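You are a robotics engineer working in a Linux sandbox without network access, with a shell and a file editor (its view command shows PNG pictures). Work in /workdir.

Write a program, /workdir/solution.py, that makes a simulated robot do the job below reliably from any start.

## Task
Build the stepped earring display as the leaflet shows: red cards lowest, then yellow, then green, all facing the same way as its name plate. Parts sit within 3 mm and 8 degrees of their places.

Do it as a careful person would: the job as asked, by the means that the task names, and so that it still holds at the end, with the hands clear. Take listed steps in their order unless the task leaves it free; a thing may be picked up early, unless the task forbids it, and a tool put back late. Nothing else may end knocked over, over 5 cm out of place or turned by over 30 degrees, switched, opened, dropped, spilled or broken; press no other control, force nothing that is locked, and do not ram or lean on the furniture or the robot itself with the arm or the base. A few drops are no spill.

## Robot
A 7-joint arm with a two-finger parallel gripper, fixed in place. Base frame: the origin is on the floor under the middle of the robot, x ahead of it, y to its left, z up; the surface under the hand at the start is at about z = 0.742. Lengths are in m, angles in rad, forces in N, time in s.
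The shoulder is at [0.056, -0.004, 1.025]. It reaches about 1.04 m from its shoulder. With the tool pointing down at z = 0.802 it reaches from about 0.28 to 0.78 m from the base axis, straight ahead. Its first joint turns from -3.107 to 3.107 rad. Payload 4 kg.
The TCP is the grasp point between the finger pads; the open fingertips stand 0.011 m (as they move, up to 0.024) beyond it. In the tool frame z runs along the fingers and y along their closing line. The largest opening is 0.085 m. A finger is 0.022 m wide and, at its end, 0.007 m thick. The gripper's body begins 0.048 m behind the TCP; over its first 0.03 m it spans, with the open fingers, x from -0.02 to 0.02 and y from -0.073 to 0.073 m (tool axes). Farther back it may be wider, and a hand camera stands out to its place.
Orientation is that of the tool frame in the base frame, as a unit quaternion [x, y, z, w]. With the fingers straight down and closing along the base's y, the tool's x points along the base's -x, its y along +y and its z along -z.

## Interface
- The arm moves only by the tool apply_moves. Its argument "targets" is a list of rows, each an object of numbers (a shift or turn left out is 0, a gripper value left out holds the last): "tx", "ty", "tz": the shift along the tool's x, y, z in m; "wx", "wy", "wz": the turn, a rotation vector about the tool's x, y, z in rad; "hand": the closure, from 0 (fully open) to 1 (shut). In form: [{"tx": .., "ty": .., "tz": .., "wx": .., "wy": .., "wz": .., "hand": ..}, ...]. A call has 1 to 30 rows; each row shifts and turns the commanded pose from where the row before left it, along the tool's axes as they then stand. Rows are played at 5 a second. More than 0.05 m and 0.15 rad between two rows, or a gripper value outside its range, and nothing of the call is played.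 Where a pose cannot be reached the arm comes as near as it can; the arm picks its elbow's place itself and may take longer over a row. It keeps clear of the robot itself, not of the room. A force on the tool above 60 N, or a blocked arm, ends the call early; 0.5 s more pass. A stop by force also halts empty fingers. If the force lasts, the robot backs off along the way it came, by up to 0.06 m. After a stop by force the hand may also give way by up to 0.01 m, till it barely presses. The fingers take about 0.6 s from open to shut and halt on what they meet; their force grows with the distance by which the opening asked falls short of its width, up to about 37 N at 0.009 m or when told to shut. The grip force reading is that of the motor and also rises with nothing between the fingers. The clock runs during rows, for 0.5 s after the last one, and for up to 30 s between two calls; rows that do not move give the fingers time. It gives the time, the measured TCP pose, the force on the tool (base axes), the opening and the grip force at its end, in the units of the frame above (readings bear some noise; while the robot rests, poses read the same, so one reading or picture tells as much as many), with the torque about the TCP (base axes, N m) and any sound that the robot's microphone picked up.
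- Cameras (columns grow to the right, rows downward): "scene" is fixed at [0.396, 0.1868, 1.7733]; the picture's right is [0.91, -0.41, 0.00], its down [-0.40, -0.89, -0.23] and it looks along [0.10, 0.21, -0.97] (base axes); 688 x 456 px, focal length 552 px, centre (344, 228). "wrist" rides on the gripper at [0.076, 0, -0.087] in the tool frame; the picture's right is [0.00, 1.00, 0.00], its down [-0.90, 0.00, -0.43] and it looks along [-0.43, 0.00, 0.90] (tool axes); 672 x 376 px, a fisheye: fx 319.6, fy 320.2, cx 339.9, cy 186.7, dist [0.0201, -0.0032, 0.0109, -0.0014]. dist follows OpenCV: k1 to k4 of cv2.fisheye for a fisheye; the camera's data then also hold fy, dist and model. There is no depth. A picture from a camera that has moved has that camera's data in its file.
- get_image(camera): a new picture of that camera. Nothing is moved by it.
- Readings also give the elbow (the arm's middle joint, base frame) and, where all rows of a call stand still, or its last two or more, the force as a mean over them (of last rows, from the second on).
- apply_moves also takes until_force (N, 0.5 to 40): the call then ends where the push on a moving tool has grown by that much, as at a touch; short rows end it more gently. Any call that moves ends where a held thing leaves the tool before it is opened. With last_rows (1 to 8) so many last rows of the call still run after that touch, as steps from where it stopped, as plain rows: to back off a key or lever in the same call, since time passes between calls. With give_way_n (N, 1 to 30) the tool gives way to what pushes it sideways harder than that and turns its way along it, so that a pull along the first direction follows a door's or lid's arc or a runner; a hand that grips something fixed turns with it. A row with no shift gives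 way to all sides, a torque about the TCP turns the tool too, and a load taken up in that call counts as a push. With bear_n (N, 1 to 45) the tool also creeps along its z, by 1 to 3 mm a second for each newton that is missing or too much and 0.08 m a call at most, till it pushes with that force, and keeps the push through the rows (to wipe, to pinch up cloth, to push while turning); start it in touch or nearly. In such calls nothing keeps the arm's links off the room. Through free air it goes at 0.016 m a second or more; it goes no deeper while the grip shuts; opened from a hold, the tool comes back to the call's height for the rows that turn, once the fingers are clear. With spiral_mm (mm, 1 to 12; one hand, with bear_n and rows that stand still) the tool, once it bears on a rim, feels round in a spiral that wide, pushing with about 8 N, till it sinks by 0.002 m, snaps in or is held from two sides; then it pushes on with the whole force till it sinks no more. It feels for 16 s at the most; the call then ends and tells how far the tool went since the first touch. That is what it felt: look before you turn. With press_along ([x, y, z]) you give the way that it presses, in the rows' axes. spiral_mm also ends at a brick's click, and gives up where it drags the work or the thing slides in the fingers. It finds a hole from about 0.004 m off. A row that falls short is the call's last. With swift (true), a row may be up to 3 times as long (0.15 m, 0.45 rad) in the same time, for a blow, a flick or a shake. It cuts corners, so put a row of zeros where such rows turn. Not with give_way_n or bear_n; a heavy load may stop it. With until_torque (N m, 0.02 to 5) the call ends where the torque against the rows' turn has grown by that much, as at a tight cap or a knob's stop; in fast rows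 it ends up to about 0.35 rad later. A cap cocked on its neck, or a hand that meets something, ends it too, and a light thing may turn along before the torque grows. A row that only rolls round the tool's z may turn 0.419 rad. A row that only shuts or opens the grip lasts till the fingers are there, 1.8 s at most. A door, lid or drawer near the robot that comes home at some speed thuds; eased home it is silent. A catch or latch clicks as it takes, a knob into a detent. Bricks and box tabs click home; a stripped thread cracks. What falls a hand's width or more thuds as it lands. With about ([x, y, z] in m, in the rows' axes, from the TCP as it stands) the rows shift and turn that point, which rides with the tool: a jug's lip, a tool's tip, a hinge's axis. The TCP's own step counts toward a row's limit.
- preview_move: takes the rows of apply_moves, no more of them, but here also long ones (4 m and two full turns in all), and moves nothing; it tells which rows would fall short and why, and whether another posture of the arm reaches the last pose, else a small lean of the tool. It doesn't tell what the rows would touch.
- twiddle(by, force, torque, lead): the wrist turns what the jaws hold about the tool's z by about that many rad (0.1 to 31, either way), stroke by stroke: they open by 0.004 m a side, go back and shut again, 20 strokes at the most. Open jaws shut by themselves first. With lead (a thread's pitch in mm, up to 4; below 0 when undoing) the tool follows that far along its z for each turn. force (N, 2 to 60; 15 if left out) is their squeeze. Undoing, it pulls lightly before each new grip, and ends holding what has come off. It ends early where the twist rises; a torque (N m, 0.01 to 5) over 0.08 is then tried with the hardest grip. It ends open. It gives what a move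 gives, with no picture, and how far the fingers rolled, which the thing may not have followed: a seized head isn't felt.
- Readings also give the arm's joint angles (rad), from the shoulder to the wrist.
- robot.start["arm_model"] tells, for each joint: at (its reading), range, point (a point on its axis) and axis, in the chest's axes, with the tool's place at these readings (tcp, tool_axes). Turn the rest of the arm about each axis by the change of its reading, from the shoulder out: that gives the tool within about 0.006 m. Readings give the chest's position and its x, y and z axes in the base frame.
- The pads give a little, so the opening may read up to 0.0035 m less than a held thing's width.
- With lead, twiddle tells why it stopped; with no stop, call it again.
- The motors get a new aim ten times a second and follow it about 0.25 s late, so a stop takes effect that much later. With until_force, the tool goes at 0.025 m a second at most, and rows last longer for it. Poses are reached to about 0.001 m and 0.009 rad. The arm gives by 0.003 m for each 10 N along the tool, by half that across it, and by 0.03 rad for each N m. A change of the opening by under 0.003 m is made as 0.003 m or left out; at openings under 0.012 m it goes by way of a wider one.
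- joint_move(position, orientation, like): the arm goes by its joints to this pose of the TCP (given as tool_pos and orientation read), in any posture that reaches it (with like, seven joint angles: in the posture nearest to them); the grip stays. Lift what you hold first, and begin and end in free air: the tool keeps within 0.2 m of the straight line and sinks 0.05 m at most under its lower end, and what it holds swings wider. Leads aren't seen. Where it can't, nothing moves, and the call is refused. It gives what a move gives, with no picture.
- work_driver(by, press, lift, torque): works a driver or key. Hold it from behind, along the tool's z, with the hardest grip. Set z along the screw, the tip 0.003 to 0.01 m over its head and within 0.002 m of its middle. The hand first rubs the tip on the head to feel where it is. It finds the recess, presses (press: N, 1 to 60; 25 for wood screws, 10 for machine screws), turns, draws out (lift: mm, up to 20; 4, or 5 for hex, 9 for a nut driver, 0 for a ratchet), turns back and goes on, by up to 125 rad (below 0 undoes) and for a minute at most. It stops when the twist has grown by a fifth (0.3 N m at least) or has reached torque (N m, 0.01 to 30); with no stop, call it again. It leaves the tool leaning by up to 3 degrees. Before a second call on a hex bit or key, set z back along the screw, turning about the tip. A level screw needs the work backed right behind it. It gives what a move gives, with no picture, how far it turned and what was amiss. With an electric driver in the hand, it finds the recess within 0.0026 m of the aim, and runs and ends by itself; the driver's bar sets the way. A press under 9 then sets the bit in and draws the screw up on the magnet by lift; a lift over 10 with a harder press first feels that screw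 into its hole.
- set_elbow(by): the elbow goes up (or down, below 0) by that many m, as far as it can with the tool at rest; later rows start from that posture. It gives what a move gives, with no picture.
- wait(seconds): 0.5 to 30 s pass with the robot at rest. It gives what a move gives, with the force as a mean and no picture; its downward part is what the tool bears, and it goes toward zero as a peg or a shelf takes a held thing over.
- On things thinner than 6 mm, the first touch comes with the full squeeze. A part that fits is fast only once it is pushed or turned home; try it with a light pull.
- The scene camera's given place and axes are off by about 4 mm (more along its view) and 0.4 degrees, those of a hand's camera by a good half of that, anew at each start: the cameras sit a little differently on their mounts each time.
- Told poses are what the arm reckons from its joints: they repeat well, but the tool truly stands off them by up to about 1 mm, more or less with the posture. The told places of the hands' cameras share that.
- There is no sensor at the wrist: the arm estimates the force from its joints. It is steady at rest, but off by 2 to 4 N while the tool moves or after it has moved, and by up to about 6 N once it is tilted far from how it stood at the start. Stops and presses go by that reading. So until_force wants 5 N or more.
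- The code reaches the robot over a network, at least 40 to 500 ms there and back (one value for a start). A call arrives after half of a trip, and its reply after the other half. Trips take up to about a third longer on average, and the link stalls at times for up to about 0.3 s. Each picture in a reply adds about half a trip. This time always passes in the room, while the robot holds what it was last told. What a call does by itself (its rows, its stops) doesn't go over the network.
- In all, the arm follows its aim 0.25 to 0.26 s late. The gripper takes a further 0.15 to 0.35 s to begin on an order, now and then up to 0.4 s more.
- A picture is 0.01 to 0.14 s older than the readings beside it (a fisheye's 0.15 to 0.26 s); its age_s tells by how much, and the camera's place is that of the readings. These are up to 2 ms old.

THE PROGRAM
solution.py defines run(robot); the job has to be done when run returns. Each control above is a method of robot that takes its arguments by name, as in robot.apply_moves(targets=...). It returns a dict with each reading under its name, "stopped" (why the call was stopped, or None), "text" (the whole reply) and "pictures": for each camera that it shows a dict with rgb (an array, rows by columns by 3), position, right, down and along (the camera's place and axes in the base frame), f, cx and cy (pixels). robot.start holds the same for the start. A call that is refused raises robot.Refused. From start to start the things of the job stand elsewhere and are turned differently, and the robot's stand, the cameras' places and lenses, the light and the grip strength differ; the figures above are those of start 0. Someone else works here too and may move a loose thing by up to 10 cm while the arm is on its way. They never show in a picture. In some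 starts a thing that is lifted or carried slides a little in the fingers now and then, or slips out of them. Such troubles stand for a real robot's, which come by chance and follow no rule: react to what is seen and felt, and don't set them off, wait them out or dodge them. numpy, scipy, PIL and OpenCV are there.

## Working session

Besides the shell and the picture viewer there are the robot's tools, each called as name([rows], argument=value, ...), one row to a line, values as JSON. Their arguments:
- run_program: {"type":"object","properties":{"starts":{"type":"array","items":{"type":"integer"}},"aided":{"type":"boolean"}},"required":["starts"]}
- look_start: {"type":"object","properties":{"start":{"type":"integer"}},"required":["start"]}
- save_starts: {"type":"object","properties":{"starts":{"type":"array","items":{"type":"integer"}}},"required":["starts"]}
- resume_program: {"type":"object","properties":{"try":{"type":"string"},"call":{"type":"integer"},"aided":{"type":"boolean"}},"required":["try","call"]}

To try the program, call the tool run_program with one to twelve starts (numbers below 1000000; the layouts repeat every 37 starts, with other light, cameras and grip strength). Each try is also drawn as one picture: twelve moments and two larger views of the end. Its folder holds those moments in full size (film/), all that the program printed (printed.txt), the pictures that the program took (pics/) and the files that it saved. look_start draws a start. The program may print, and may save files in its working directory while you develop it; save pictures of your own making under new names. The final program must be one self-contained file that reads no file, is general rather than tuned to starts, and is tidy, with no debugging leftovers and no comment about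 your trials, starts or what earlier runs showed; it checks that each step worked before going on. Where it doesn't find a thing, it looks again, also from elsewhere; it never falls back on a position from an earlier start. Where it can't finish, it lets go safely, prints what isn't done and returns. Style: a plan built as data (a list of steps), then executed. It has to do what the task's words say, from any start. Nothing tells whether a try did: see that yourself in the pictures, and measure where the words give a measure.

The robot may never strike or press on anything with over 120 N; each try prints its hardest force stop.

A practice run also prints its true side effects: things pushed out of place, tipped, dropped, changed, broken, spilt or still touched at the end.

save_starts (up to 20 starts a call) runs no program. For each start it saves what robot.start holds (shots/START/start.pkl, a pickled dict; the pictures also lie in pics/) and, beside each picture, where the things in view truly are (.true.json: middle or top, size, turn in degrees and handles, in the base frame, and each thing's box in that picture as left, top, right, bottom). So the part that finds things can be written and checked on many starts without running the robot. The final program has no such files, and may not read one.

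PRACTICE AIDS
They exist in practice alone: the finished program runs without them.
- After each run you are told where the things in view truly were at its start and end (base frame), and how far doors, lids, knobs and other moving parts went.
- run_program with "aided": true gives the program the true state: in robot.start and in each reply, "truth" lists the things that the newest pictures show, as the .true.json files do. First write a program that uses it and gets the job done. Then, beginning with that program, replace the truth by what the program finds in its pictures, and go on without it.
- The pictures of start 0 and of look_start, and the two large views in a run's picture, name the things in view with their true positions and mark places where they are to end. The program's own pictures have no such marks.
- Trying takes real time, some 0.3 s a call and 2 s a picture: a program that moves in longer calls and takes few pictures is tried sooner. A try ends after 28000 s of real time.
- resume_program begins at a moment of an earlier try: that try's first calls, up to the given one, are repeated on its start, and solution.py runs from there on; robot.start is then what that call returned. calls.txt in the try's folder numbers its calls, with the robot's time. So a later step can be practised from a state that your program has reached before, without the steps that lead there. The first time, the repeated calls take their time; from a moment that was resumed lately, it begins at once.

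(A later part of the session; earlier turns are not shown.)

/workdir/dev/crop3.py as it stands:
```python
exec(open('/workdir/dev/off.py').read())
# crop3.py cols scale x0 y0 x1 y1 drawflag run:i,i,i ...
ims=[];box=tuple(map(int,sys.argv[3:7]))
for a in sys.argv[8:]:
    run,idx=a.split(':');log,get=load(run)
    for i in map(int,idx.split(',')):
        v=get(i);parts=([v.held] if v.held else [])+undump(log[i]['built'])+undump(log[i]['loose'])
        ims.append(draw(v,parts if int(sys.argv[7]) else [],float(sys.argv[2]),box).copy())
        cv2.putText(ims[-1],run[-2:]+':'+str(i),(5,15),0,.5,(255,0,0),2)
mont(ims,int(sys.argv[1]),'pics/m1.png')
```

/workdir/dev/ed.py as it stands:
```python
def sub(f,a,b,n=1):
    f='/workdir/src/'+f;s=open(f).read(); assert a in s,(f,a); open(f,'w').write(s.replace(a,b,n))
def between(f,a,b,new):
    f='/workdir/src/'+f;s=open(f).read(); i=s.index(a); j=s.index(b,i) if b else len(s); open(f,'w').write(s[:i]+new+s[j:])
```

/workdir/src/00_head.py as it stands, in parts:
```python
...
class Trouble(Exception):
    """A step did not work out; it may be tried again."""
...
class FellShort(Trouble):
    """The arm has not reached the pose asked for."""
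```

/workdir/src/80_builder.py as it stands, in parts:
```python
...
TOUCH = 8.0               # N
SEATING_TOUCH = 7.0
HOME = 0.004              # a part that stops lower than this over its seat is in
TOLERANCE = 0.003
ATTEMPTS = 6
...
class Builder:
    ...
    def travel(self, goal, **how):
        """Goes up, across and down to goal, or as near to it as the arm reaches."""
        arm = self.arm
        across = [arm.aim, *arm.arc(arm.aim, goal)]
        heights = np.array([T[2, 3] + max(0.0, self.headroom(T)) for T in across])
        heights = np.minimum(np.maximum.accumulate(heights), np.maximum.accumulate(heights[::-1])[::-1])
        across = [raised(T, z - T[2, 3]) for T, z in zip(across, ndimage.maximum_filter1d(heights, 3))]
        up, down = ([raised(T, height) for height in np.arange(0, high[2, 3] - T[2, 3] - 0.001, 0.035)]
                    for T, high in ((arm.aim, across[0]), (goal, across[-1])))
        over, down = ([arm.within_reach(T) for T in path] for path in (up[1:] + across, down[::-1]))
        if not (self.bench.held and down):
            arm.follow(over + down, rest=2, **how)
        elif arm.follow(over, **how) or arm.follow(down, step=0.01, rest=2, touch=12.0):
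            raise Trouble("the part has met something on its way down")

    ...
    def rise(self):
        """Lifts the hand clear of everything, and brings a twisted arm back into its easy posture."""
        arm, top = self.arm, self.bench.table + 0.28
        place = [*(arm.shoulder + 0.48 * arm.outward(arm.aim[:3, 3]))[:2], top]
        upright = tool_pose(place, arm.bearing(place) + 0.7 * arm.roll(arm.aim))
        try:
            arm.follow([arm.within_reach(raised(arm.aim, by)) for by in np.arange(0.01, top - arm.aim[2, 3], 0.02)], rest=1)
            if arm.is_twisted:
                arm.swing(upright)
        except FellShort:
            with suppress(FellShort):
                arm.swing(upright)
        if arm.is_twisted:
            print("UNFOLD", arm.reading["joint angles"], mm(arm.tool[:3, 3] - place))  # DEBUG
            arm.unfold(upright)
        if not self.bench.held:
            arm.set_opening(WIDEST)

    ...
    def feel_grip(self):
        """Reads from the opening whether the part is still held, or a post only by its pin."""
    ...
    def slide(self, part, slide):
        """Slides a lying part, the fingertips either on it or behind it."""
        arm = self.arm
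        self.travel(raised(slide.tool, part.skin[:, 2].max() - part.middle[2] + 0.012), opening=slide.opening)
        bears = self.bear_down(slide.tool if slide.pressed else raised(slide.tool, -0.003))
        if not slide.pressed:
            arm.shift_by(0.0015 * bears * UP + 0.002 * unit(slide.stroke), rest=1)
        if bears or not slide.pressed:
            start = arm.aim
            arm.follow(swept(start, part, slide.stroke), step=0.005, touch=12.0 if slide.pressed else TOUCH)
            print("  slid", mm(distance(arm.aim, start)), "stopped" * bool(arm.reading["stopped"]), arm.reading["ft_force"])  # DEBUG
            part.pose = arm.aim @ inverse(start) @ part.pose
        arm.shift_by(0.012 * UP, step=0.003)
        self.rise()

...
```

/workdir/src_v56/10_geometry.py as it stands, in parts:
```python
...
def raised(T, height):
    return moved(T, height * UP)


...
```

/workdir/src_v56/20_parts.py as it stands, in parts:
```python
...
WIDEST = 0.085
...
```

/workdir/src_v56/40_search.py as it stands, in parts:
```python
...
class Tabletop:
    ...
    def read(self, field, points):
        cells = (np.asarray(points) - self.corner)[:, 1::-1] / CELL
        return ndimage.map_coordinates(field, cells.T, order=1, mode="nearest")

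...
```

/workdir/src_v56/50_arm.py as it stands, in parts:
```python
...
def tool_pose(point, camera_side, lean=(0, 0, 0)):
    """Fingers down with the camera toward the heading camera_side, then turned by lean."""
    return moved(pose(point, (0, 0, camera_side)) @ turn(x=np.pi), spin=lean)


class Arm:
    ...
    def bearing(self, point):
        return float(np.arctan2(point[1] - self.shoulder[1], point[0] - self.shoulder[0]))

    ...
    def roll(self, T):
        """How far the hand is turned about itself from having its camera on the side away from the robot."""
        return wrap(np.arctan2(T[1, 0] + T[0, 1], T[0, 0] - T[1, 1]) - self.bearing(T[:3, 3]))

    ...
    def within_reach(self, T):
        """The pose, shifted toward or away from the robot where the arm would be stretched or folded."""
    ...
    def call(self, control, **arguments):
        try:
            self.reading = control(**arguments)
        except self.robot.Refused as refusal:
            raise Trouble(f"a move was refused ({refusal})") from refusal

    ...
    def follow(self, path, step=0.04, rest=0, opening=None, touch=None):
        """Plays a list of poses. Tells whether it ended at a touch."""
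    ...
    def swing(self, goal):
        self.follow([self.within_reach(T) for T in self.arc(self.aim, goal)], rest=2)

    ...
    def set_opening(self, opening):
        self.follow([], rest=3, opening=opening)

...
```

```bash
cd /workdir && sed -n 1,60p runs/062_start275/out.txt | cut -c1-120; grep -n "pull" runs/062_start275/out.txt | cut -c1-120
```

```text
  stock 16  []
plate 2.176257610321045 2.176257610321045
mount [ 0.2 -0.6  2.4  0.8 -1.   4.9] table 0.7428 16
tall post [-0.1   0.06  0.02] 47.9
 take cost 0.4 pitch -14 lean 0.0 0.0
  part 11 [-0.2  0.1 -0.1  0.  -0.  -0. ] 0.79
  part 12 [ 0.   0.   0.7  0.  -0.   0. ] 0.84
  shut 21.7 21.6 [0.9, -0.9, 0.7]
  held 13 [-0.1  0.  -0.1  1.4  0.7 -0. ] 0.75 21.7 
  held 14 [-0.3 -0.   0.1  0.8 -0.  -0. ] 0.68 21.7 
  display [ 0.3 -0.6 -0.4  0.  -0.  -0. ] 0.71
Noticed: the part has met something on its way down.
Noticed: the display is not found.
  set down [752.4 141.4 829.1] [-0.24  0.   -0.97] [0. 0. 1.]
  touched 35.2
  audit
 PLACED 23 [-0.2 -0.1 -0.   0.  -0.  -0. ] -0.06 -0.11
  stock 15 RESCUE missing ['tall post']
RESCUE tall post 170.7
  fallen 0.77 z46 [ 0. -0.  1.]| 0.77 z46 [-0.  0.  1.]| 0.63 z46 [ 0. -0. -1.]|
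  found 28 [752.6 142.8 788.9]
  direct 0.1 side 0.1
  shut 22.0 21.6 [0.8, -0.2, -1.3]
  held 29 [-0.1 -0.   0.1 -1.3 -0.7  0. ] 0.68 22.0 
  held 30 [-0.2 -0.1  0.1 -0.2 -0.6  0. ] 0.64 22.0 
  display [-0.8 -0.8  0.1  0.   0.  -0.3] 0.78
  held 31 [-0.3 -0.1  0.1  0.3 -0.5 -0. ] 0.53 22.0 
  display [-0.   0.1 -0.   0.  -0.   0.9] 0.78
  down [-0.3  0.2  0.8 -5.7 -6.8  2.5] [-0.6, 0.2, 0.2] [0.06, 0.07, 0.06]
 PLACED 33 [-0.1  0.1  0.1  0.  -0.   0. ] 0.70 0.74
tall post [0.1  0.06 0.02] 238.4
 take cost 1.2 pitch 28 lean 0.0 0.0
  part 34 [-0.   0.  -0.1  0.  -0.  -0.1] 0.82
  part 35 [-0.4 -0.4 -0.2  0.  -0.  -0.1] 0.76
  shut 22.0 21.6 [0.7, 0.2, 0.0]
  held 36 [-0.1 -0.1  0.   0.2 -0.3  0. ] 0.71 22.0 
  held 37 [-0.  -0.  -0.   0.4 -0.6  0. ] 0.78 22.0 
  display [ 0.4  0.3 -0.1  0.   0.  -1. ] 0.80
  held 38 [ 0.1 -0.  -0.   0.1 -0.3  0. ] 0.72 22.0 
  display [ 0.  -0.4  1.2  0.  -0.   1.5] 0.67
  down [-0.1  0.5 -1.2  5.8 -4.5 -4.1] [0.7, -0.3, 0.3] [0.32, 0.26, -0.02]
 PLACED 40 [-0.3 -0.  -0.  -0.  -0.  -0. ] 0.81 0.77
short post [-0.1   0.    0.02] 282.1
 take cost 0.5 pitch 0 lean 0.0 0.0
  part 41 [-0.6  0.2 -0.1 -0.   0.  -0. ] 0.80
  part 42 [ 0.2 -0.1  1.2 -0.   0.   0.1] 0.76
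  shut 21.7 21.6 [0.1, 0.4, -0.3]
  held 43 [ 0.2 -0.1 -0.   0.2  0.3 -0. ] 0.63 21.7 
  held 44 [ 0.  -0.   0.   0.4  0.1  0. ] 0.59 21.7 
  display [ 0.2  0.1 -0.5  0.  -0.  -0.4] 0.80
  held 45 [-0.  -0.   0.  -0.2 -0.   0. ] 0.63 21.7 
  display [ 0.  -0.1  0.6  0.   0.   0.3] 0.75
  down [ 0.4  0.4  0.4  1.2  6.3 -4.1] [0.2, 0.2, 1.0] [-0.01, 0.35, 0.17]
 PLACED 47 [ 0.   0.3  0.  -0.   0.   0. ] 0.75 0.80
short post [0.1  0.   0.02] 328.4
 take cost 0.7 pitch -0 lean 0.0 0.0
  part 48 [-0.4  0.  -0.1  0.  -0.   0. ] 0.81
  part 49 [-0.2  0.1  0.6  0.  -0.   0.1] 0.65
  shut 22.0 21.6 [2.0, -3.0, -1.1]
Noticed: the part has slipped out of the fingers.
134:pull 49.3 42.2 [-31.5 -28.   -0.2]
139:pulled [-29.5 -24.9   1.6] [5.1, 5.1, -0.1] None
```

```bash
cd /workdir && sed -n 178,200p runs/062_start287/out.txt | cut -c1-150; grep -n "joint_move" runs/062_start287/moves.txt | cut -c1-170
```

```text
  down [ 0.3  0.1 10.7 -2.  10.7 -2.1] [0.6, -0.3, -1.1] [0.02, 0.06, -0.05]
  SLID by touch 0.8
  display [-0.1 -0.  -0.   0.1 -0.   0.1] 0.85
  down [ 0.2  0.1  0.1  3.  -0.1  4.1] [0.2, 0.3, 0.5] [-0.02, 0.03, -0.01]
 PLACED 125 [ 0.7  0.9  0.6 -1.9  0.1  0.3] 0.88 0.86
yellow card [-0.06  0.    0.05] 972.3
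 take cost 0.4 pitch -0 lean 0.2 0.1
  part 126 [-0.2 -0.4 -0.  -0.  -0.  -6.5] 0.82
  part 127 [-0.1 -0.  -0.1 -0.  -0.  -2.8] 0.80
  shut 2.5 2.4 [-0.1, 0.4, 0.4]
Noticed: the arm fell short of its goal.
UNFOLD [0.01, 1.047, -1.758, 1.382, -2.061, -1.826, 2.592] [-0.6  0.1 -0.7]
Noticed: a move was refused (it found no way there; nothing moved).
  down [ 0.3  0.5  0.8  1.8 -3.6 -3.7] [-0.2, 0.2, 0.0] [0.0, 0.04, -0.09]
 STOWED 132 [-0.2  0.1  0.   0.8  0.2 -5.1] 0.83
UNFOLD [0.506, 0.855, -1.464, 1.375, -2.293, -1.616, 0.991] [-0.4 -0.1 -0.1]
  audit 0.63 0.66 0.44 0.35 0.80 0.83 0.73 0.67 0.74 0.74
 PLACED 140 [  -0.2    3.8   -0.4 -136.7   -0.2   -2.1] 0.13 -0.11
  stock 6  []
 take cost 0.4 pitch -0 lean 0.2 0.1
  part 141 [ 0.4 -0.2 -0.  -0.  -0.   2.7] 0.82
  part 142 [ 0.  -0.   0.1 -0.   0.  -1.5] 0.80
  shut 2.5 2.4 [0.1, 0.8, 0.5]
1:1 joint_move 0 t 2.6 [ 376.6  376.2 1003.4] q [ 0.7   0.3   0.    1.72 -0.36  0.89  1.25] F [0.2, 0.4, -0.4] op 0.0851 
283:417 joint_move 0 t 1042.3 [ 246.4  442.2 1016. ] q [ 1.18  0.43  0.01  1.4  -0.01  1.31 -1.45] F [0.2, -0.2, -0.2] op 0.0605 
```

```bash
cd /workdir && awk '$1>=36 && $1<=52' runs/062_start275/moves.txt | sed -E 's/ q \[[^]]*\]//' | cut -c1-150; python dev/crop3.py 2 1 0 0 672 376 1 '062_start275:13,14,15,16'
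```

```text
36 apply_moves 4 t 91.5 [639.  469.6 851. ] F [0.4, 0.2, 0.0] op 0.008 stopped in row 3: the force on the tool changed by as much as was asked; the co
37 apply_moves 8 t 94.0 [692.8 348.6 851.8] F [0.3, 3.6, 0.6] op 0.008 
39 apply_moves 11 t 98.8 [752.6 139.8 888.5] F [0.9, 0.0, -1.4] op 0.008 
40 apply_moves 12 t 101.7 [753.1 140.6 864.3] F [0.3, -0.8, 0.1] op 0.0076 stopped in row 10: the force on the tool changed by as much as was asked; t
41 apply_moves 3 t 103.7 [752.9 140.2 864.7] F [0.4, -0.7, 0.3] op 0.022 
42 apply_moves 8 t 106.2 [745.7 150.3 913.1] F [1.1, -0.2, 0.0] op 0.022 
43 apply_moves 6 t 108.3 [ 746.8  149.9 1003.2] F [1.1, -0.8, -0.7] op 0.022 
44 apply_moves 3 t 110.4 [ 746.9  149.9 1003. ] F [1.2, -0.7, -0.8] op 0.0851 
45 apply_moves 2 t 111.7 [ 744.3  149.9 1013.2] F [1.2, -1.2, -0.4] op 0.0851 
46 apply_moves 3 t 113.1 [ 744.3  149.9 1013.3] F [1.2, -1.2, -0.4] op 0.0851 
47 apply_moves 30 t 120.0 [615.  43. 983.] F [0.9, -0.5, -0.1] op 0.0851 
48 apply_moves 12 t 123.3 [568.8  16.  972.7] F [1.5, -0.3, 0.2] op 0.0851 
50 apply_moves 12 t 127.2 [676.9 119.7 995.7] F [0.0, 0.7, 1.4] op 0.0851 
52 apply_moves 8 t 130.2 [586.4 254.4 988.6] F [0.3, -0.6, 0.1] op 0.0851 
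```

View /workdir/pics/m1.png

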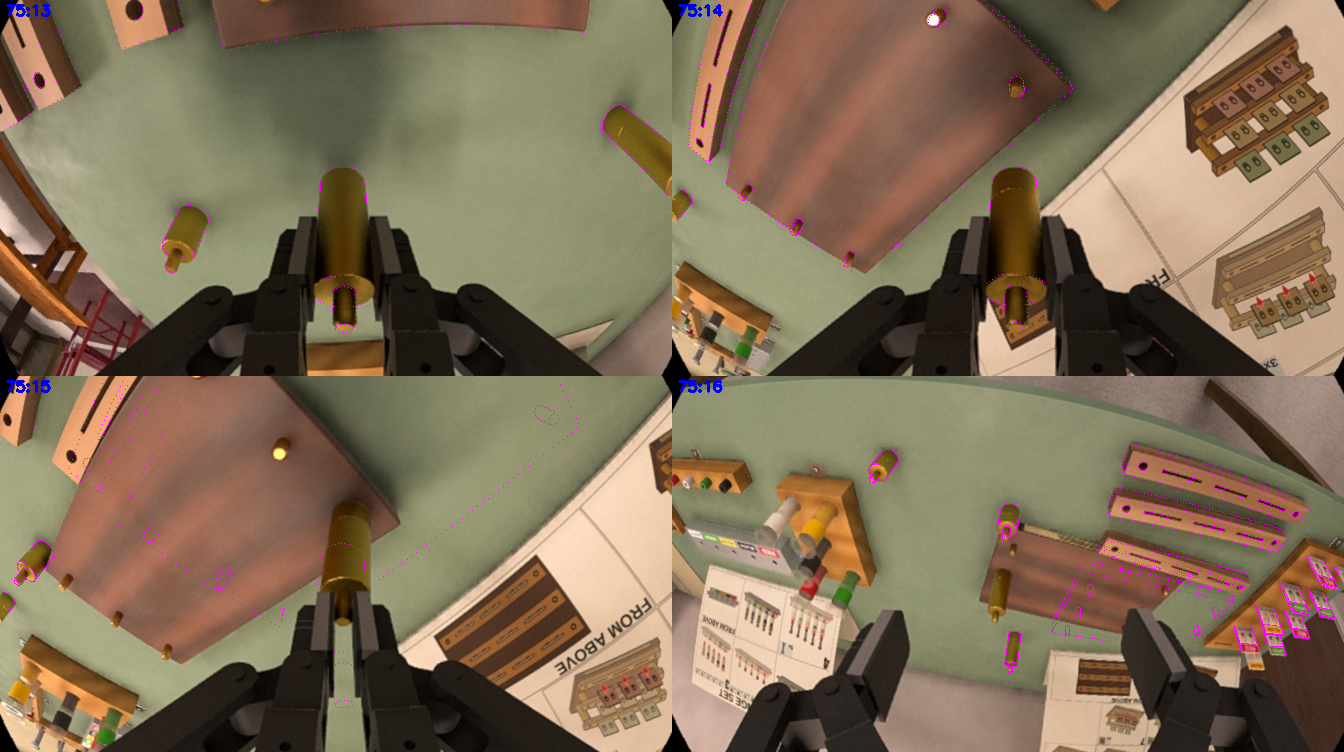

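```bash
cd /workdir && rm -rf src_v62 && cp -r src src_v62 && python - <<'EOF'
exec(open('dev/ed.py').read())
sub('80_builder.py','''touch=12.0):
            raise Trouble("the part has met something on its way down")''','''touch=FIRM_TOUCH):
            arm.follow([arm.within_reach(raised(arm.aim, by)) for by in (0.02, 0.04)], step=0.005, rest=2)
            self.feel_grip()
            raise Trouble("the part has met something on its way down")''')
sub('80_builder.py','touch=12.0 if slide.pressed','touch=FIRM_TOUCH if slide.pressed')
sub('80_builder.py','SEATING_TOUCH = 7.0\n','SEATING_TOUCH = 7.0\nFIRM_TOUCH = 12.0\n')
sub('50_arm.py','raise Trouble(f"a move was refused','raise FellShort(f"a move was refused')
between('80_builder.py','        upright = tool_pose(place','        if not self.bench.held:\n            arm.set_opening(WIDEST)','''        stances = [tool_pose(place, arm.bearing(place) + share * arm.roll(arm.aim)) for share in (0.7, 0, -0.5)]
        try:
            lifts = np.arange(0.01, top - arm.aim[2, 3], 0.02)
            arm.follow([arm.within_reach(raised(arm.aim, by)) for by in lifts], rest=1)
        except FellShort:
            with suppress(FellShort):
                arm.swing(stances[0])
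        for stance, move in itertools.product(stances, (arm.swing, arm.unfold)):
            if arm.is_twisted:
                print("UNFOLD", move.__name__, arm.reading["joint angles"])  # DEBUG
                with suppress(FellShort):
                    move(stance)
''')
EOF
cat src/10_geometry.py src/30_vision.py
```

```text
# ---------------------------------------------------------------- geometry

UP = np.array([0.0, 0.0, 1.0])
AXES = np.eye(3)


def unit(v):
    v = np.asarray(v, float)
    return v / (np.linalg.norm(v, axis=-1, keepdims=True) + 1e-12)


def pose(p=(0, 0, 0), rotation=AXES):
    """A 4 x 4 transform from a position and a rotation matrix or rotation vector."""
    rotation = np.asarray(rotation, float)
    T = np.eye(4)
    T[:3, :3] = rotation if rotation.ndim == 2 else cv2.Rodrigues(rotation)[0]
    T[:3, 3] = p
    return T


def shift(x=0.0, y=0.0, z=0.0):
    return pose((x, y, z))


def turn(x=0.0, y=0.0, z=0.0):
    return pose(rotation=(x, y, z))


def inverse(T):
    return np.linalg.inv(T)


def apply(T, points):
    return np.asarray(points, float) @ T[:3, :3].T + T[:3, 3]


def moved(T, by=(0, 0, 0), spin=(0, 0, 0)):
    """T shifted, and turned about its own origin, along the axes of the frame it is given in."""
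    return pose(T[:3, 3] + by, pose(rotation=spin)[:3, :3] @ T[:3, :3])


def raised(T, height):
    return moved(T, height * UP)


def leant(T, angle, pivot):
    """T leaning about a line along its x at the height pivot."""
    return T @ shift(z=pivot) @ turn(x=angle) @ shift(z=-pivot)


def difference(T, S):
    """The shift and the rotation vector with which moved() takes S to T."""
    return T[:3, 3] - S[:3, 3], Rotation.from_matrix(T[:3, :3] @ S[:3, :3].T).as_rotvec()


def distance(T, S):
    return float(np.linalg.norm(T[:3, 3] - S[:3, 3]))


def heading(T):
    return float(np.arctan2(T[1, 0], T[0, 0]))


def tilt(T):
    return float(np.arccos(np.clip(T[2, 2], -1, 1)))


def levelled(T):
    return pose(T[:3, 3], (0, 0, heading(T)))


def wrap(angle):
    return (angle + np.pi) % (2 * np.pi) - np.pi


def edge_rows(points, along, inward, dark):
    """Edge samples as rows: point, tangent, inward direction, 1 where the inside is darker."""
    rows = np.empty((len(points), 10))
    rows[:, 0:3], rows[:, 3:6], rows[:, 6:9], rows[:, 9] = points, along, inward, dark
    return rows


def line(a, b, inward, spacing, dark=0):
    count = max(2.0, np.linalg.norm(b - a) / spacing)
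    s = np.linspace(0.6 / count, 1 - 0.6 / count, max(4, int(count)))[:, None]
    return edge_rows(a + s * (b - a), unit(b - a), inward, dark)


def circle(centre, radius, spacing, dark=0):
    count = max(12, int(round(2 * np.pi * radius / spacing)))
    angle = np.arange(count) * 2 * np.pi / count
    out = np.column_stack([np.cos(angle), np.sin(angle), np.zeros(count)])
    return edge_rows(centre + radius * out, np.cross(UP, out), -out, dark)


class Box:
    def __init__(self, low, high, spacing=0.004):
        self.low, self.high, self.spacing = np.array(low, float), np.array(high, float), spacing

    def edges(self, eye):
        rows = []
        ends = (self.low, self.high)
        faces = (eye < self.low, eye > self.high)
        for i, j, k in ((0, 1, 2), (1, 2, 0), (2, 0, 1)):
            for s, t in itertools.product((0, 1), repeat=2):
                if faces[s][j] or faces[t][k]:
                    a = self.low.copy()
                    a[j], a[k] = ends[s][j], ends[t][k]
                    b = a.copy()
                    b[i] = self.high[i]
                    rows.append(line(a, b, (1 - 2 * s) * AXES[j] + (1 - 2 * t) * AXES[k], self.spacing))
        return rows

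    def hides(self, eye, points, grow):
        ray = points - eye + 1e-12
        a, b = (self.low - grow - eye) / ray, (self.high + grow - eye) / ray
        enter, leave = np.minimum(a, b).max(1), np.maximum(a, b).min(1)
        return (enter < leave) & (enter < 1) & (leave > 0)

    def gap(self, points):
        """Distance of points from the solid, below zero inside it."""
        d = np.maximum(self.low - points, points - self.high)
        return np.linalg.norm(np.maximum(d, 0), axis=1) + np.minimum(d.max(1), 0)

    def skin(self, spacing):
        ticks = [np.linspace(a, b, max(2, int(np.ceil((b - a) / spacing)) + 1))
                 for a, b in zip(self.low, self.high)]
        points = np.stack(np.meshgrid(*ticks), -1).reshape(-1, 3)
        return points[self.gap(points) > -1e-9]


class Cylinder:
    """Stands along z on the point foot; its upper rim may be chamfered."""

    def __init__(self, foot, radius, height, chamfer=0.0, spacing=0.0015):
        self.foot, self.radius, self.height = np.array(foot, float), radius, height
        self.chamfer, self.spacing = chamfer, spacing

    def edges(self, eye):
        to_eye = eye - self.foot
        far = max(np.hypot(*to_eye[:2]), 1.001 * self.radius)
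        shoulder = (self.height - self.chamfer) * UP
        rows = []
        for centre, radius, open_end in (
                (self.foot, self.radius, to_eye[2] < 0),
                (self.foot + self.height * UP, self.radius - self.chamfer, to_eye[2] > self.height)):
            rim = circle(centre, radius, self.spacing)
            rows.append(rim if open_end else rim[-rim[:, 6:9] @ to_eye > radius])
        for side in (-1, 1):
            angle = np.arctan2(to_eye[1], to_eye[0]) + side * np.arccos(self.radius / far)
            out = np.array([np.cos(angle), np.sin(angle), 0])
            start = self.foot + self.radius * out
            rows.append(line(start, start + shoulder, -out, self.spacing))
        return rows

    def hides(self, eye, points, grow):
        ray, start = points - eye + 1e-12, eye - self.foot
        a, b = (ray[:, :2] ** 2).sum(1), ray[:, :2] @ start[:2]
        root = np.sqrt(np.maximum(b * b - a * (start[:2] @ start[:2] - (self.radius + grow) ** 2), 0))
        low, high = (-grow - start[2]) / ray[:, 2], (self.height + grow - start[2]) / ray[:, 2]
        enter = np.maximum((-b - root) / a, np.minimum(low, high))
        leave = np.minimum((-b + root) / a, np.maximum(low, high))
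        return (enter < leave) & (enter < 1) & (leave > 0)

    def gap(self, points):
        q = points - self.foot
        d = np.column_stack([np.hypot(q[:, 0], q[:, 1]) - self.radius,
                             np.maximum(-q[:, 2], q[:, 2] - self.height)])
        return np.linalg.norm(np.maximum(d, 0), axis=1) + np.minimum(d.max(1), 0)

    def skin(self, spacing):
        heights = np.linspace(0, self.height, int(np.ceil(self.height / spacing)) + 1)
        return np.vstack([circle(self.foot + z * UP, self.radius, spacing)[:, :3] for z in heights])


# ---------------------------------------------------------------- pictures

def ramp(value, low, high):
    return np.clip((value - low) / (high - low), 0, 1)


def sample(image, pixels, how=cv2.INTER_LINEAR):
    """An image's values at an array of pixel places with two leading axes."""
    return cv2.remap(image, np.ascontiguousarray(pixels, np.float32), None, how, borderMode=cv2.BORDER_REPLICATE)


class View:
    """A picture with its camera. tool, opening and held tell what the hand hides in it."""

    def __init__(self, picture, mount, tool=None, opening=None, held=None):
        self.rgb = np.asarray(picture["rgb"], np.float32)
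        axes = np.column_stack([picture[key] for key in ("right", "down", "along")])
        self.told = pose(picture["position"], Rotation.from_matrix(axes).as_matrix())
        self.pose = self.told @ mount
        self.focal = np.array([picture["f"], picture.get("fy", picture["f"])])
        self.centre = np.array([picture["cx"], picture["cy"]]) - 0.5
        self.fisheye = picture.get("dist")
        self.tool, self.opening, self.held = tool, opening, held

    @property
    def eye(self):
        return self.pose[:3, 3]

    def project(self, points):
        q = (points - self.eye) @ self.pose[:3, :3]
        if self.fisheye is None:
            return q[..., :2] / np.maximum(q[..., 2:], 1e-3) * self.focal + self.centre
        radius = np.hypot(q[..., 0], q[..., 1]) + 1e-12
        angle = np.arctan2(radius, q[..., 2])
        bent = angle * np.polyval([*self.fisheye[::-1], 1], np.minimum(angle, 1.5) ** 2)
        return q[..., :2] * (bent / radius)[..., None] * self.focal + self.centre

    def sees(self, points, others=(), owner=None):
        """Which points lie in the picture and are hidden neither by the hand nor by a part."""
        pixels = self.project(points)
        seen = ((pixels > 4) & (pixels < np.array(self.rgb.shape[1::-1]) - 5)).all(1)
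        if self.fisheye is not None:
            seen &= np.linalg.norm(pixels - self.centre, axis=1) < 335
        if self.tool is not None:
            back = inverse(self.tool)
            near = np.flatnonzero(seen & (pixels[:, 1] > self.centre[1]))
            eye, local = apply(back, self.eye), apply(back, points[near])
            for box in finger_boxes(self.opening):
                seen[near] &= ~box.hides(eye, local, 0.001 if owner is self.held is not None else 0.002)
        for part in [*others, self.held]:
            if part is not None and part is not owner:
                seen &= ~part.hides(self.eye, points, 0.0008)
        if owner is not None:
            seen &= ~owner.hides(self.eye, points, -0.0009)
        return seen

    @cached_property
    def grain(self):
        """The direction of the edges as a doubled angle, with a length that grows with contrast."""
        smooth = cv2.GaussianBlur(self.rgb, (0, 0), 0.8)
        gx, gy = (cv2.Sobel(smooth, cv2.CV_32F, *order, scale=1 / 8) for order in ((1, 0), (0, 1)))
        power = (gx * gx + gy * gy).sum(2) + (2.5 + 0.02 * smooth.mean(2)) ** 2
        return np.dstack([(gx * gx - gy * gy).sum(2) / power, 2 * (gx * gy).sum(2) / power])

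    def paint(self, surface):
        """How much each pixel looks like a kind of surface, from 0 to 1."""
        return self.paints[surface] / np.float32(255)

    @cached_property
    def paints(self):
        smooth = cv2.GaussianBlur(self.rgb, (0, 0), 0.7)
        hue, saturation, value = cv2.split(cv2.cvtColor(smooth, cv2.COLOR_RGB2HSV))
        red, green, blue = cv2.split(smooth + 4)
        kernel = np.ones((15, 15), np.uint8)

        def tint(middle, spread, least):
            away = np.abs((hue - middle + 180) % 360 - 180)
            return ramp(away, spread + 8, spread) * ramp(saturation, least, least + 0.15) * ramp(value, 15, 30)

        wood = ramp(red / green, 1.03, 1.15)
        paints = {"red": tint(3, 17, 0.3), "yellow": tint(48, 12, 0.42), "green": tint(113, 33, 0.15),
                  "rim": np.linalg.norm(self.grain, axis=2),
                  "wood": wood, "walnut": wood * ramp(green / np.median(green), 1.0, 0.7),
                  "ridge": ramp(blue / cv2.morphologyEx(blue, cv2.MORPH_OPEN, kernel[:11, :11]), 1.05, 1.4),
                  "groove": ramp(green / cv2.morphologyEx(green, cv2.MORPH_CLOSE, kernel), 0.8, 0.5),
                  "glint": ramp(green / cv2.morphologyEx(green, cv2.MORPH_OPEN, kernel), 1.2, 1.8)
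                  * ramp(green / blue, 1.4, 1.9)}
        return {surface: np.uint8(255 * paint + 0.5) for surface, paint in paints.items()}

    def like(self, colour, tolerance, darkest):
        """How near each pixel is to a colour in any shade down to darkest times as bright, from 0 to 1."""
        red, green, blue = cv2.split(np.log((cv2.GaussianBlur(self.rgb, (0, 0), 1.2) + 4) / np.float32(colour + 4)))
        away = np.hypot(red - green, 0.7 * (blue - green))
        return ramp(away, 1.3 * tolerance, 0.7 * tolerance) * ramp(np.exp(green), 0.7 * darkest, 1.3 * darkest)


# ---------------------------------------------------------------- measuring

Outline = namedtuple("Outline", "points pixels normals dark")

# How far a fit may shift a part along, and turn it about, its own x, y and z.
SLIDING = (0.02, 0.02, 0.0003, 1e-4, 1e-4, 0.2)
LEVEL = (0.02, 0.02, 0.002, 1e-4, 1e-4, 0.2)
LEANING = (0.005, 0.005, 0.0003, 0.1, 1e-4, 0.05)
FLOATING = (0.02, 0.02, 0.02, 1e-4, 1e-4, 0.2)
LYING = (0.02, 0.0003, 0.02, 1e-4, 0.2, 1e-4)
ACROSS = (1e-5, 0.01, 1e-5, 1e-5, 1e-5, 0.03)
FREE = (0.01, 0.01, 0.01, 0.1, 0.1, 0.1)
IN_HAND = (0.0002, 0.0001, 0.0001, 0.001, 0.001, 0.001)
SLIPPING = (0.003, 0.0001, 0.003, 0.001, 0.01, 0.001)
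IN_SEAT = (0.001, 0.001, 0.0001, 1e-4, 1e-4, 0.005)
IN_SLOT = (0.0007, 0.0003, 0.0003, 0.03, 0.001, 0.005)


def outline(view, parts, others=()):
    """The edges of some parts as this picture should show them."""
    rows = []
    for part in parts:
        edges = part.edges(view.eye)
        edges = edges[np.abs((unit(edges[:, :3] - view.eye) * edges[:, 3:6]).sum(1)) < 0.98]
        near = [other for other in {*parts, *others} if distance(other.pose, part.pose) < 0.25]
        rows.append(edges[view.sees(edges[:, :3], near, part)])
    rows = np.vstack(rows)
    points = rows[:, :3]
    pixels = view.project(points)
    normals = unit(view.project(points + 1e-4 * rows[:, 3:6]) - pixels)[:, ::-1] * [1, -1]
    inward = view.project(points + 1e-4 * rows[:, 6:9]) - pixels
    normals *= np.where((inward * normals).sum(1) < 0, -1, 1)[:, None]
    return Outline(points, pixels, normals, rows[:, 9])


def support(view, pixels, normals):
    """For rows of pixel places, how far the picture has an edge with that normal at each: -1 to 1."""
    doubled = np.column_stack([normals[:, 0] ** 2 - normals[:, 1] ** 2, 2 * normals.prod(1)])
    return (sample(view.grain, pixels) * doubled).sum(-1)


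def agreement(views, parts, others=()):
    """How well the pictures bear out the parts' outline: about 0.1 where they are not there."""
    votes = [np.zeros(10)]
    for view in views:
        seen = outline(view, parts, others)
        if len(seen.points):
            votes.append(support(view, seen.pixels[None], seen.normals)[0])
    return float(np.concatenate(votes).mean())


def best_offset(view, seen, radius):
    """The shift in pixels at which an outline agrees best with the picture."""
    ticks = np.arange(-radius, radius + 1.0)
    offsets = np.stack(np.meshgrid(ticks, ticks), -1).reshape(-1, 2)
    some = slice(None, None, len(seen.points) // 300 + 1)
    score = support(view, seen.pixels[some] + offsets[:, None], seen.normals[some]).mean(1)
    return offsets[np.argmax(score - 0.04 * (offsets ** 2).sum(1) / radius ** 2)]


def match(view, seen, window, offset):
    """How far along its normal the picture's edge lies from each sample, and how plain it is."""
    steps = np.arange(-window - 2, window + 2.1, 0.5)
    across = seen.pixels[:, None] + offset + steps[:, None] * seen.normals[:, None]
    along = 0.7 * (seen.normals[:, ::-1] * [1, -1])[:, None]
    profile = sum(sample(view.rgb, across + k * along, cv2.INTER_CUBIC) for k in (-1, 0, 1)) / 3
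    slope = 2 * ndimage.gaussian_filter1d(profile, 1.3, axis=1, order=1)
    strength = np.where(seen.dark[:, None] > 0, np.maximum(-slope.sum(2) / 1.7, 0), np.linalg.norm(slope, axis=2))
    before, here, after, steps = strength[:, :-2], strength[:, 1:-1], strength[:, 2:], steps[1:-1]
    merit = ((here >= before) & (here > after) & (np.abs(steps) <= window)) * np.sqrt(here)
    rows, best = np.arange(len(here)), (merit * np.exp(-(steps / window) ** 2)).argmax(1)
    before, here, after = before[rows, best], here[rows, best], after[rows, best]
    fine = np.clip(0.25 * (before - after) / np.minimum(before - 2 * here + after, -1e-6), -0.5, 0.5)
    return steps[best] + fine, ramp(here, 3, 13) * (merit[rows, best] > 0)


def fit(views, groups, freedom, others=(), radius=5, calibrate=False):
    """Moves each rigid group of parts until its outline lies on the edges in the pictures.

    radius is how many pixels the outlines may be off at first. With calibrate, the camera's
    seat on the hand is fitted too and the views are corrected by it.
    """
    everything = [*others, *itertools.chain(*groups)]
    spread = np.concatenate([np.tile(freedom, len(groups)), np.tile([2e-4] * 3 + [3e-4] * 3, len(views)),
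                             np.repeat([0.004, 0.008] if calibrate else [1e-7, 1e-7], 3)])
    total = np.zeros(len(spread))
    starts = [view.pose for view in views]
    for reach, window in ((radius, 3), (radius // 2, 3), (0, 3), (0, 2), (0, 1.5), (0, 1.5)):
        normal, right = np.diag(spread ** -2.0), -total / spread ** 2
        for (v, view), (g, group) in itertools.product(enumerate(views), enumerate(groups)):
            seen = outline(view, group, everything)
            if len(seen.points) < 8:
                continue
            offset = best_offset(view, seen, reach) if reach else np.zeros(2)
            miss, weight = match(view, seen, window, offset)
            weight = weight / (1 + (4 * miss / window) ** 2) / 0.5 ** 2
            slope = np.column_stack([((view.project(seen.points + 1e-5 * axis) - seen.pixels) * seen.normals).sum(1)
                                     for axis in AXES]) / 1e-5
            own, camera = group[0].pose[:3, :3], view.pose[:3, :3]
            twist, swing = (np.cross(seen.points - centre, slope) for centre in (group[0].pose[:3, 3], view.eye))
            jacobian = np.hstack([slope @ own, twist @ own, -slope, -swing, -slope @ camera, -swing @ camera])
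            blocks = (g, len(groups) + v, len(groups) + len(views))
            columns = np.concatenate([np.arange(6) + 6 * block for block in blocks])
            normal[np.ix_(columns, columns)] += jacobian.T @ (jacobian * weight[:, None])
            right[columns] += jacobian.T @ (weight * (miss + seen.normals @ offset))
        change = np.linalg.solve(normal, right)
        total += change
        for group, twist in zip(groups, change.reshape(-1, 2, 3)):
            carry(group, group[0].pose @ pose(*twist))
        mount = pose(*total[-6:].reshape(2, 3))
        for view, start, twist in zip(views, starts, total.reshape(-1, 2, 3)[len(groups):]):
            view.pose = moved(start, *twist) @ mount
    for view, start in zip(views, starts):
        view.pose = start @ mount


def fit_in_slot(views, card, others):
    """Fits a card that is thought to be upright but may lean either way in its slot."""
    def leaning(angle):
        return Part(card.kind, leant(card.pose, angle, SLOT_DEPTH / 2), slotted=True)

    card.pose = max(map(leaning, np.linspace(-0.12, 0.12, 13)), key=lambda part: agreement(views, [part], others)).pose
    fit(views, [[card]], IN_SLOT, others, radius=0)


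def fit_in_hand(view, part):
    """Fits a held part, which may have slid down the fingers and, less often, across them."""
    def merit(at):
        part.pose = at
        return agreement([view], [part])

    start, longest = part.pose, 0.012 if part.kind == "rail" else 0.045
    lower = max((raised(start, -slide) for slide in np.arange(0, longest, 0.0007)), key=merit)
    part.pose = lower if merit(lower) > max(merit(start) + 0.15, 0.2) else start
    fit([view], [[part]], IN_HAND, radius=3)
    plain, sight = part.pose, unit(part.middle - view.eye)
    part.pose = max((moved(lower, far * sight + high * UP) for far in np.linspace(-0.01, 0.01, 11)
                     for high in (-0.001, 0, 0.001)), key=merit)
    fit([view], [[part]], SLIPPING, radius=2)
    across = part.pose
    part.pose = across if distance(across, plain) > 0.003 and merit(across) > merit(plain) + 0.12 else plain


def fit_standing(views, part, others):
    """Fits a part that stands on the table, or a card in its holder."""
    fit(views, [[part]], SLIDING, others, radius=4)
    if part.slotted and 0.15 < agreement(views, [part], others) < 0.55:
        fit(views, [[part]], LEANING, others, radius=2)


def carry(group, goal):
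    """Puts a group's first part at goal; the others ride along."""
    motion = goal @ inverse(group[0].pose)
    for part in group:
        part.pose = motion @ part.pose
```

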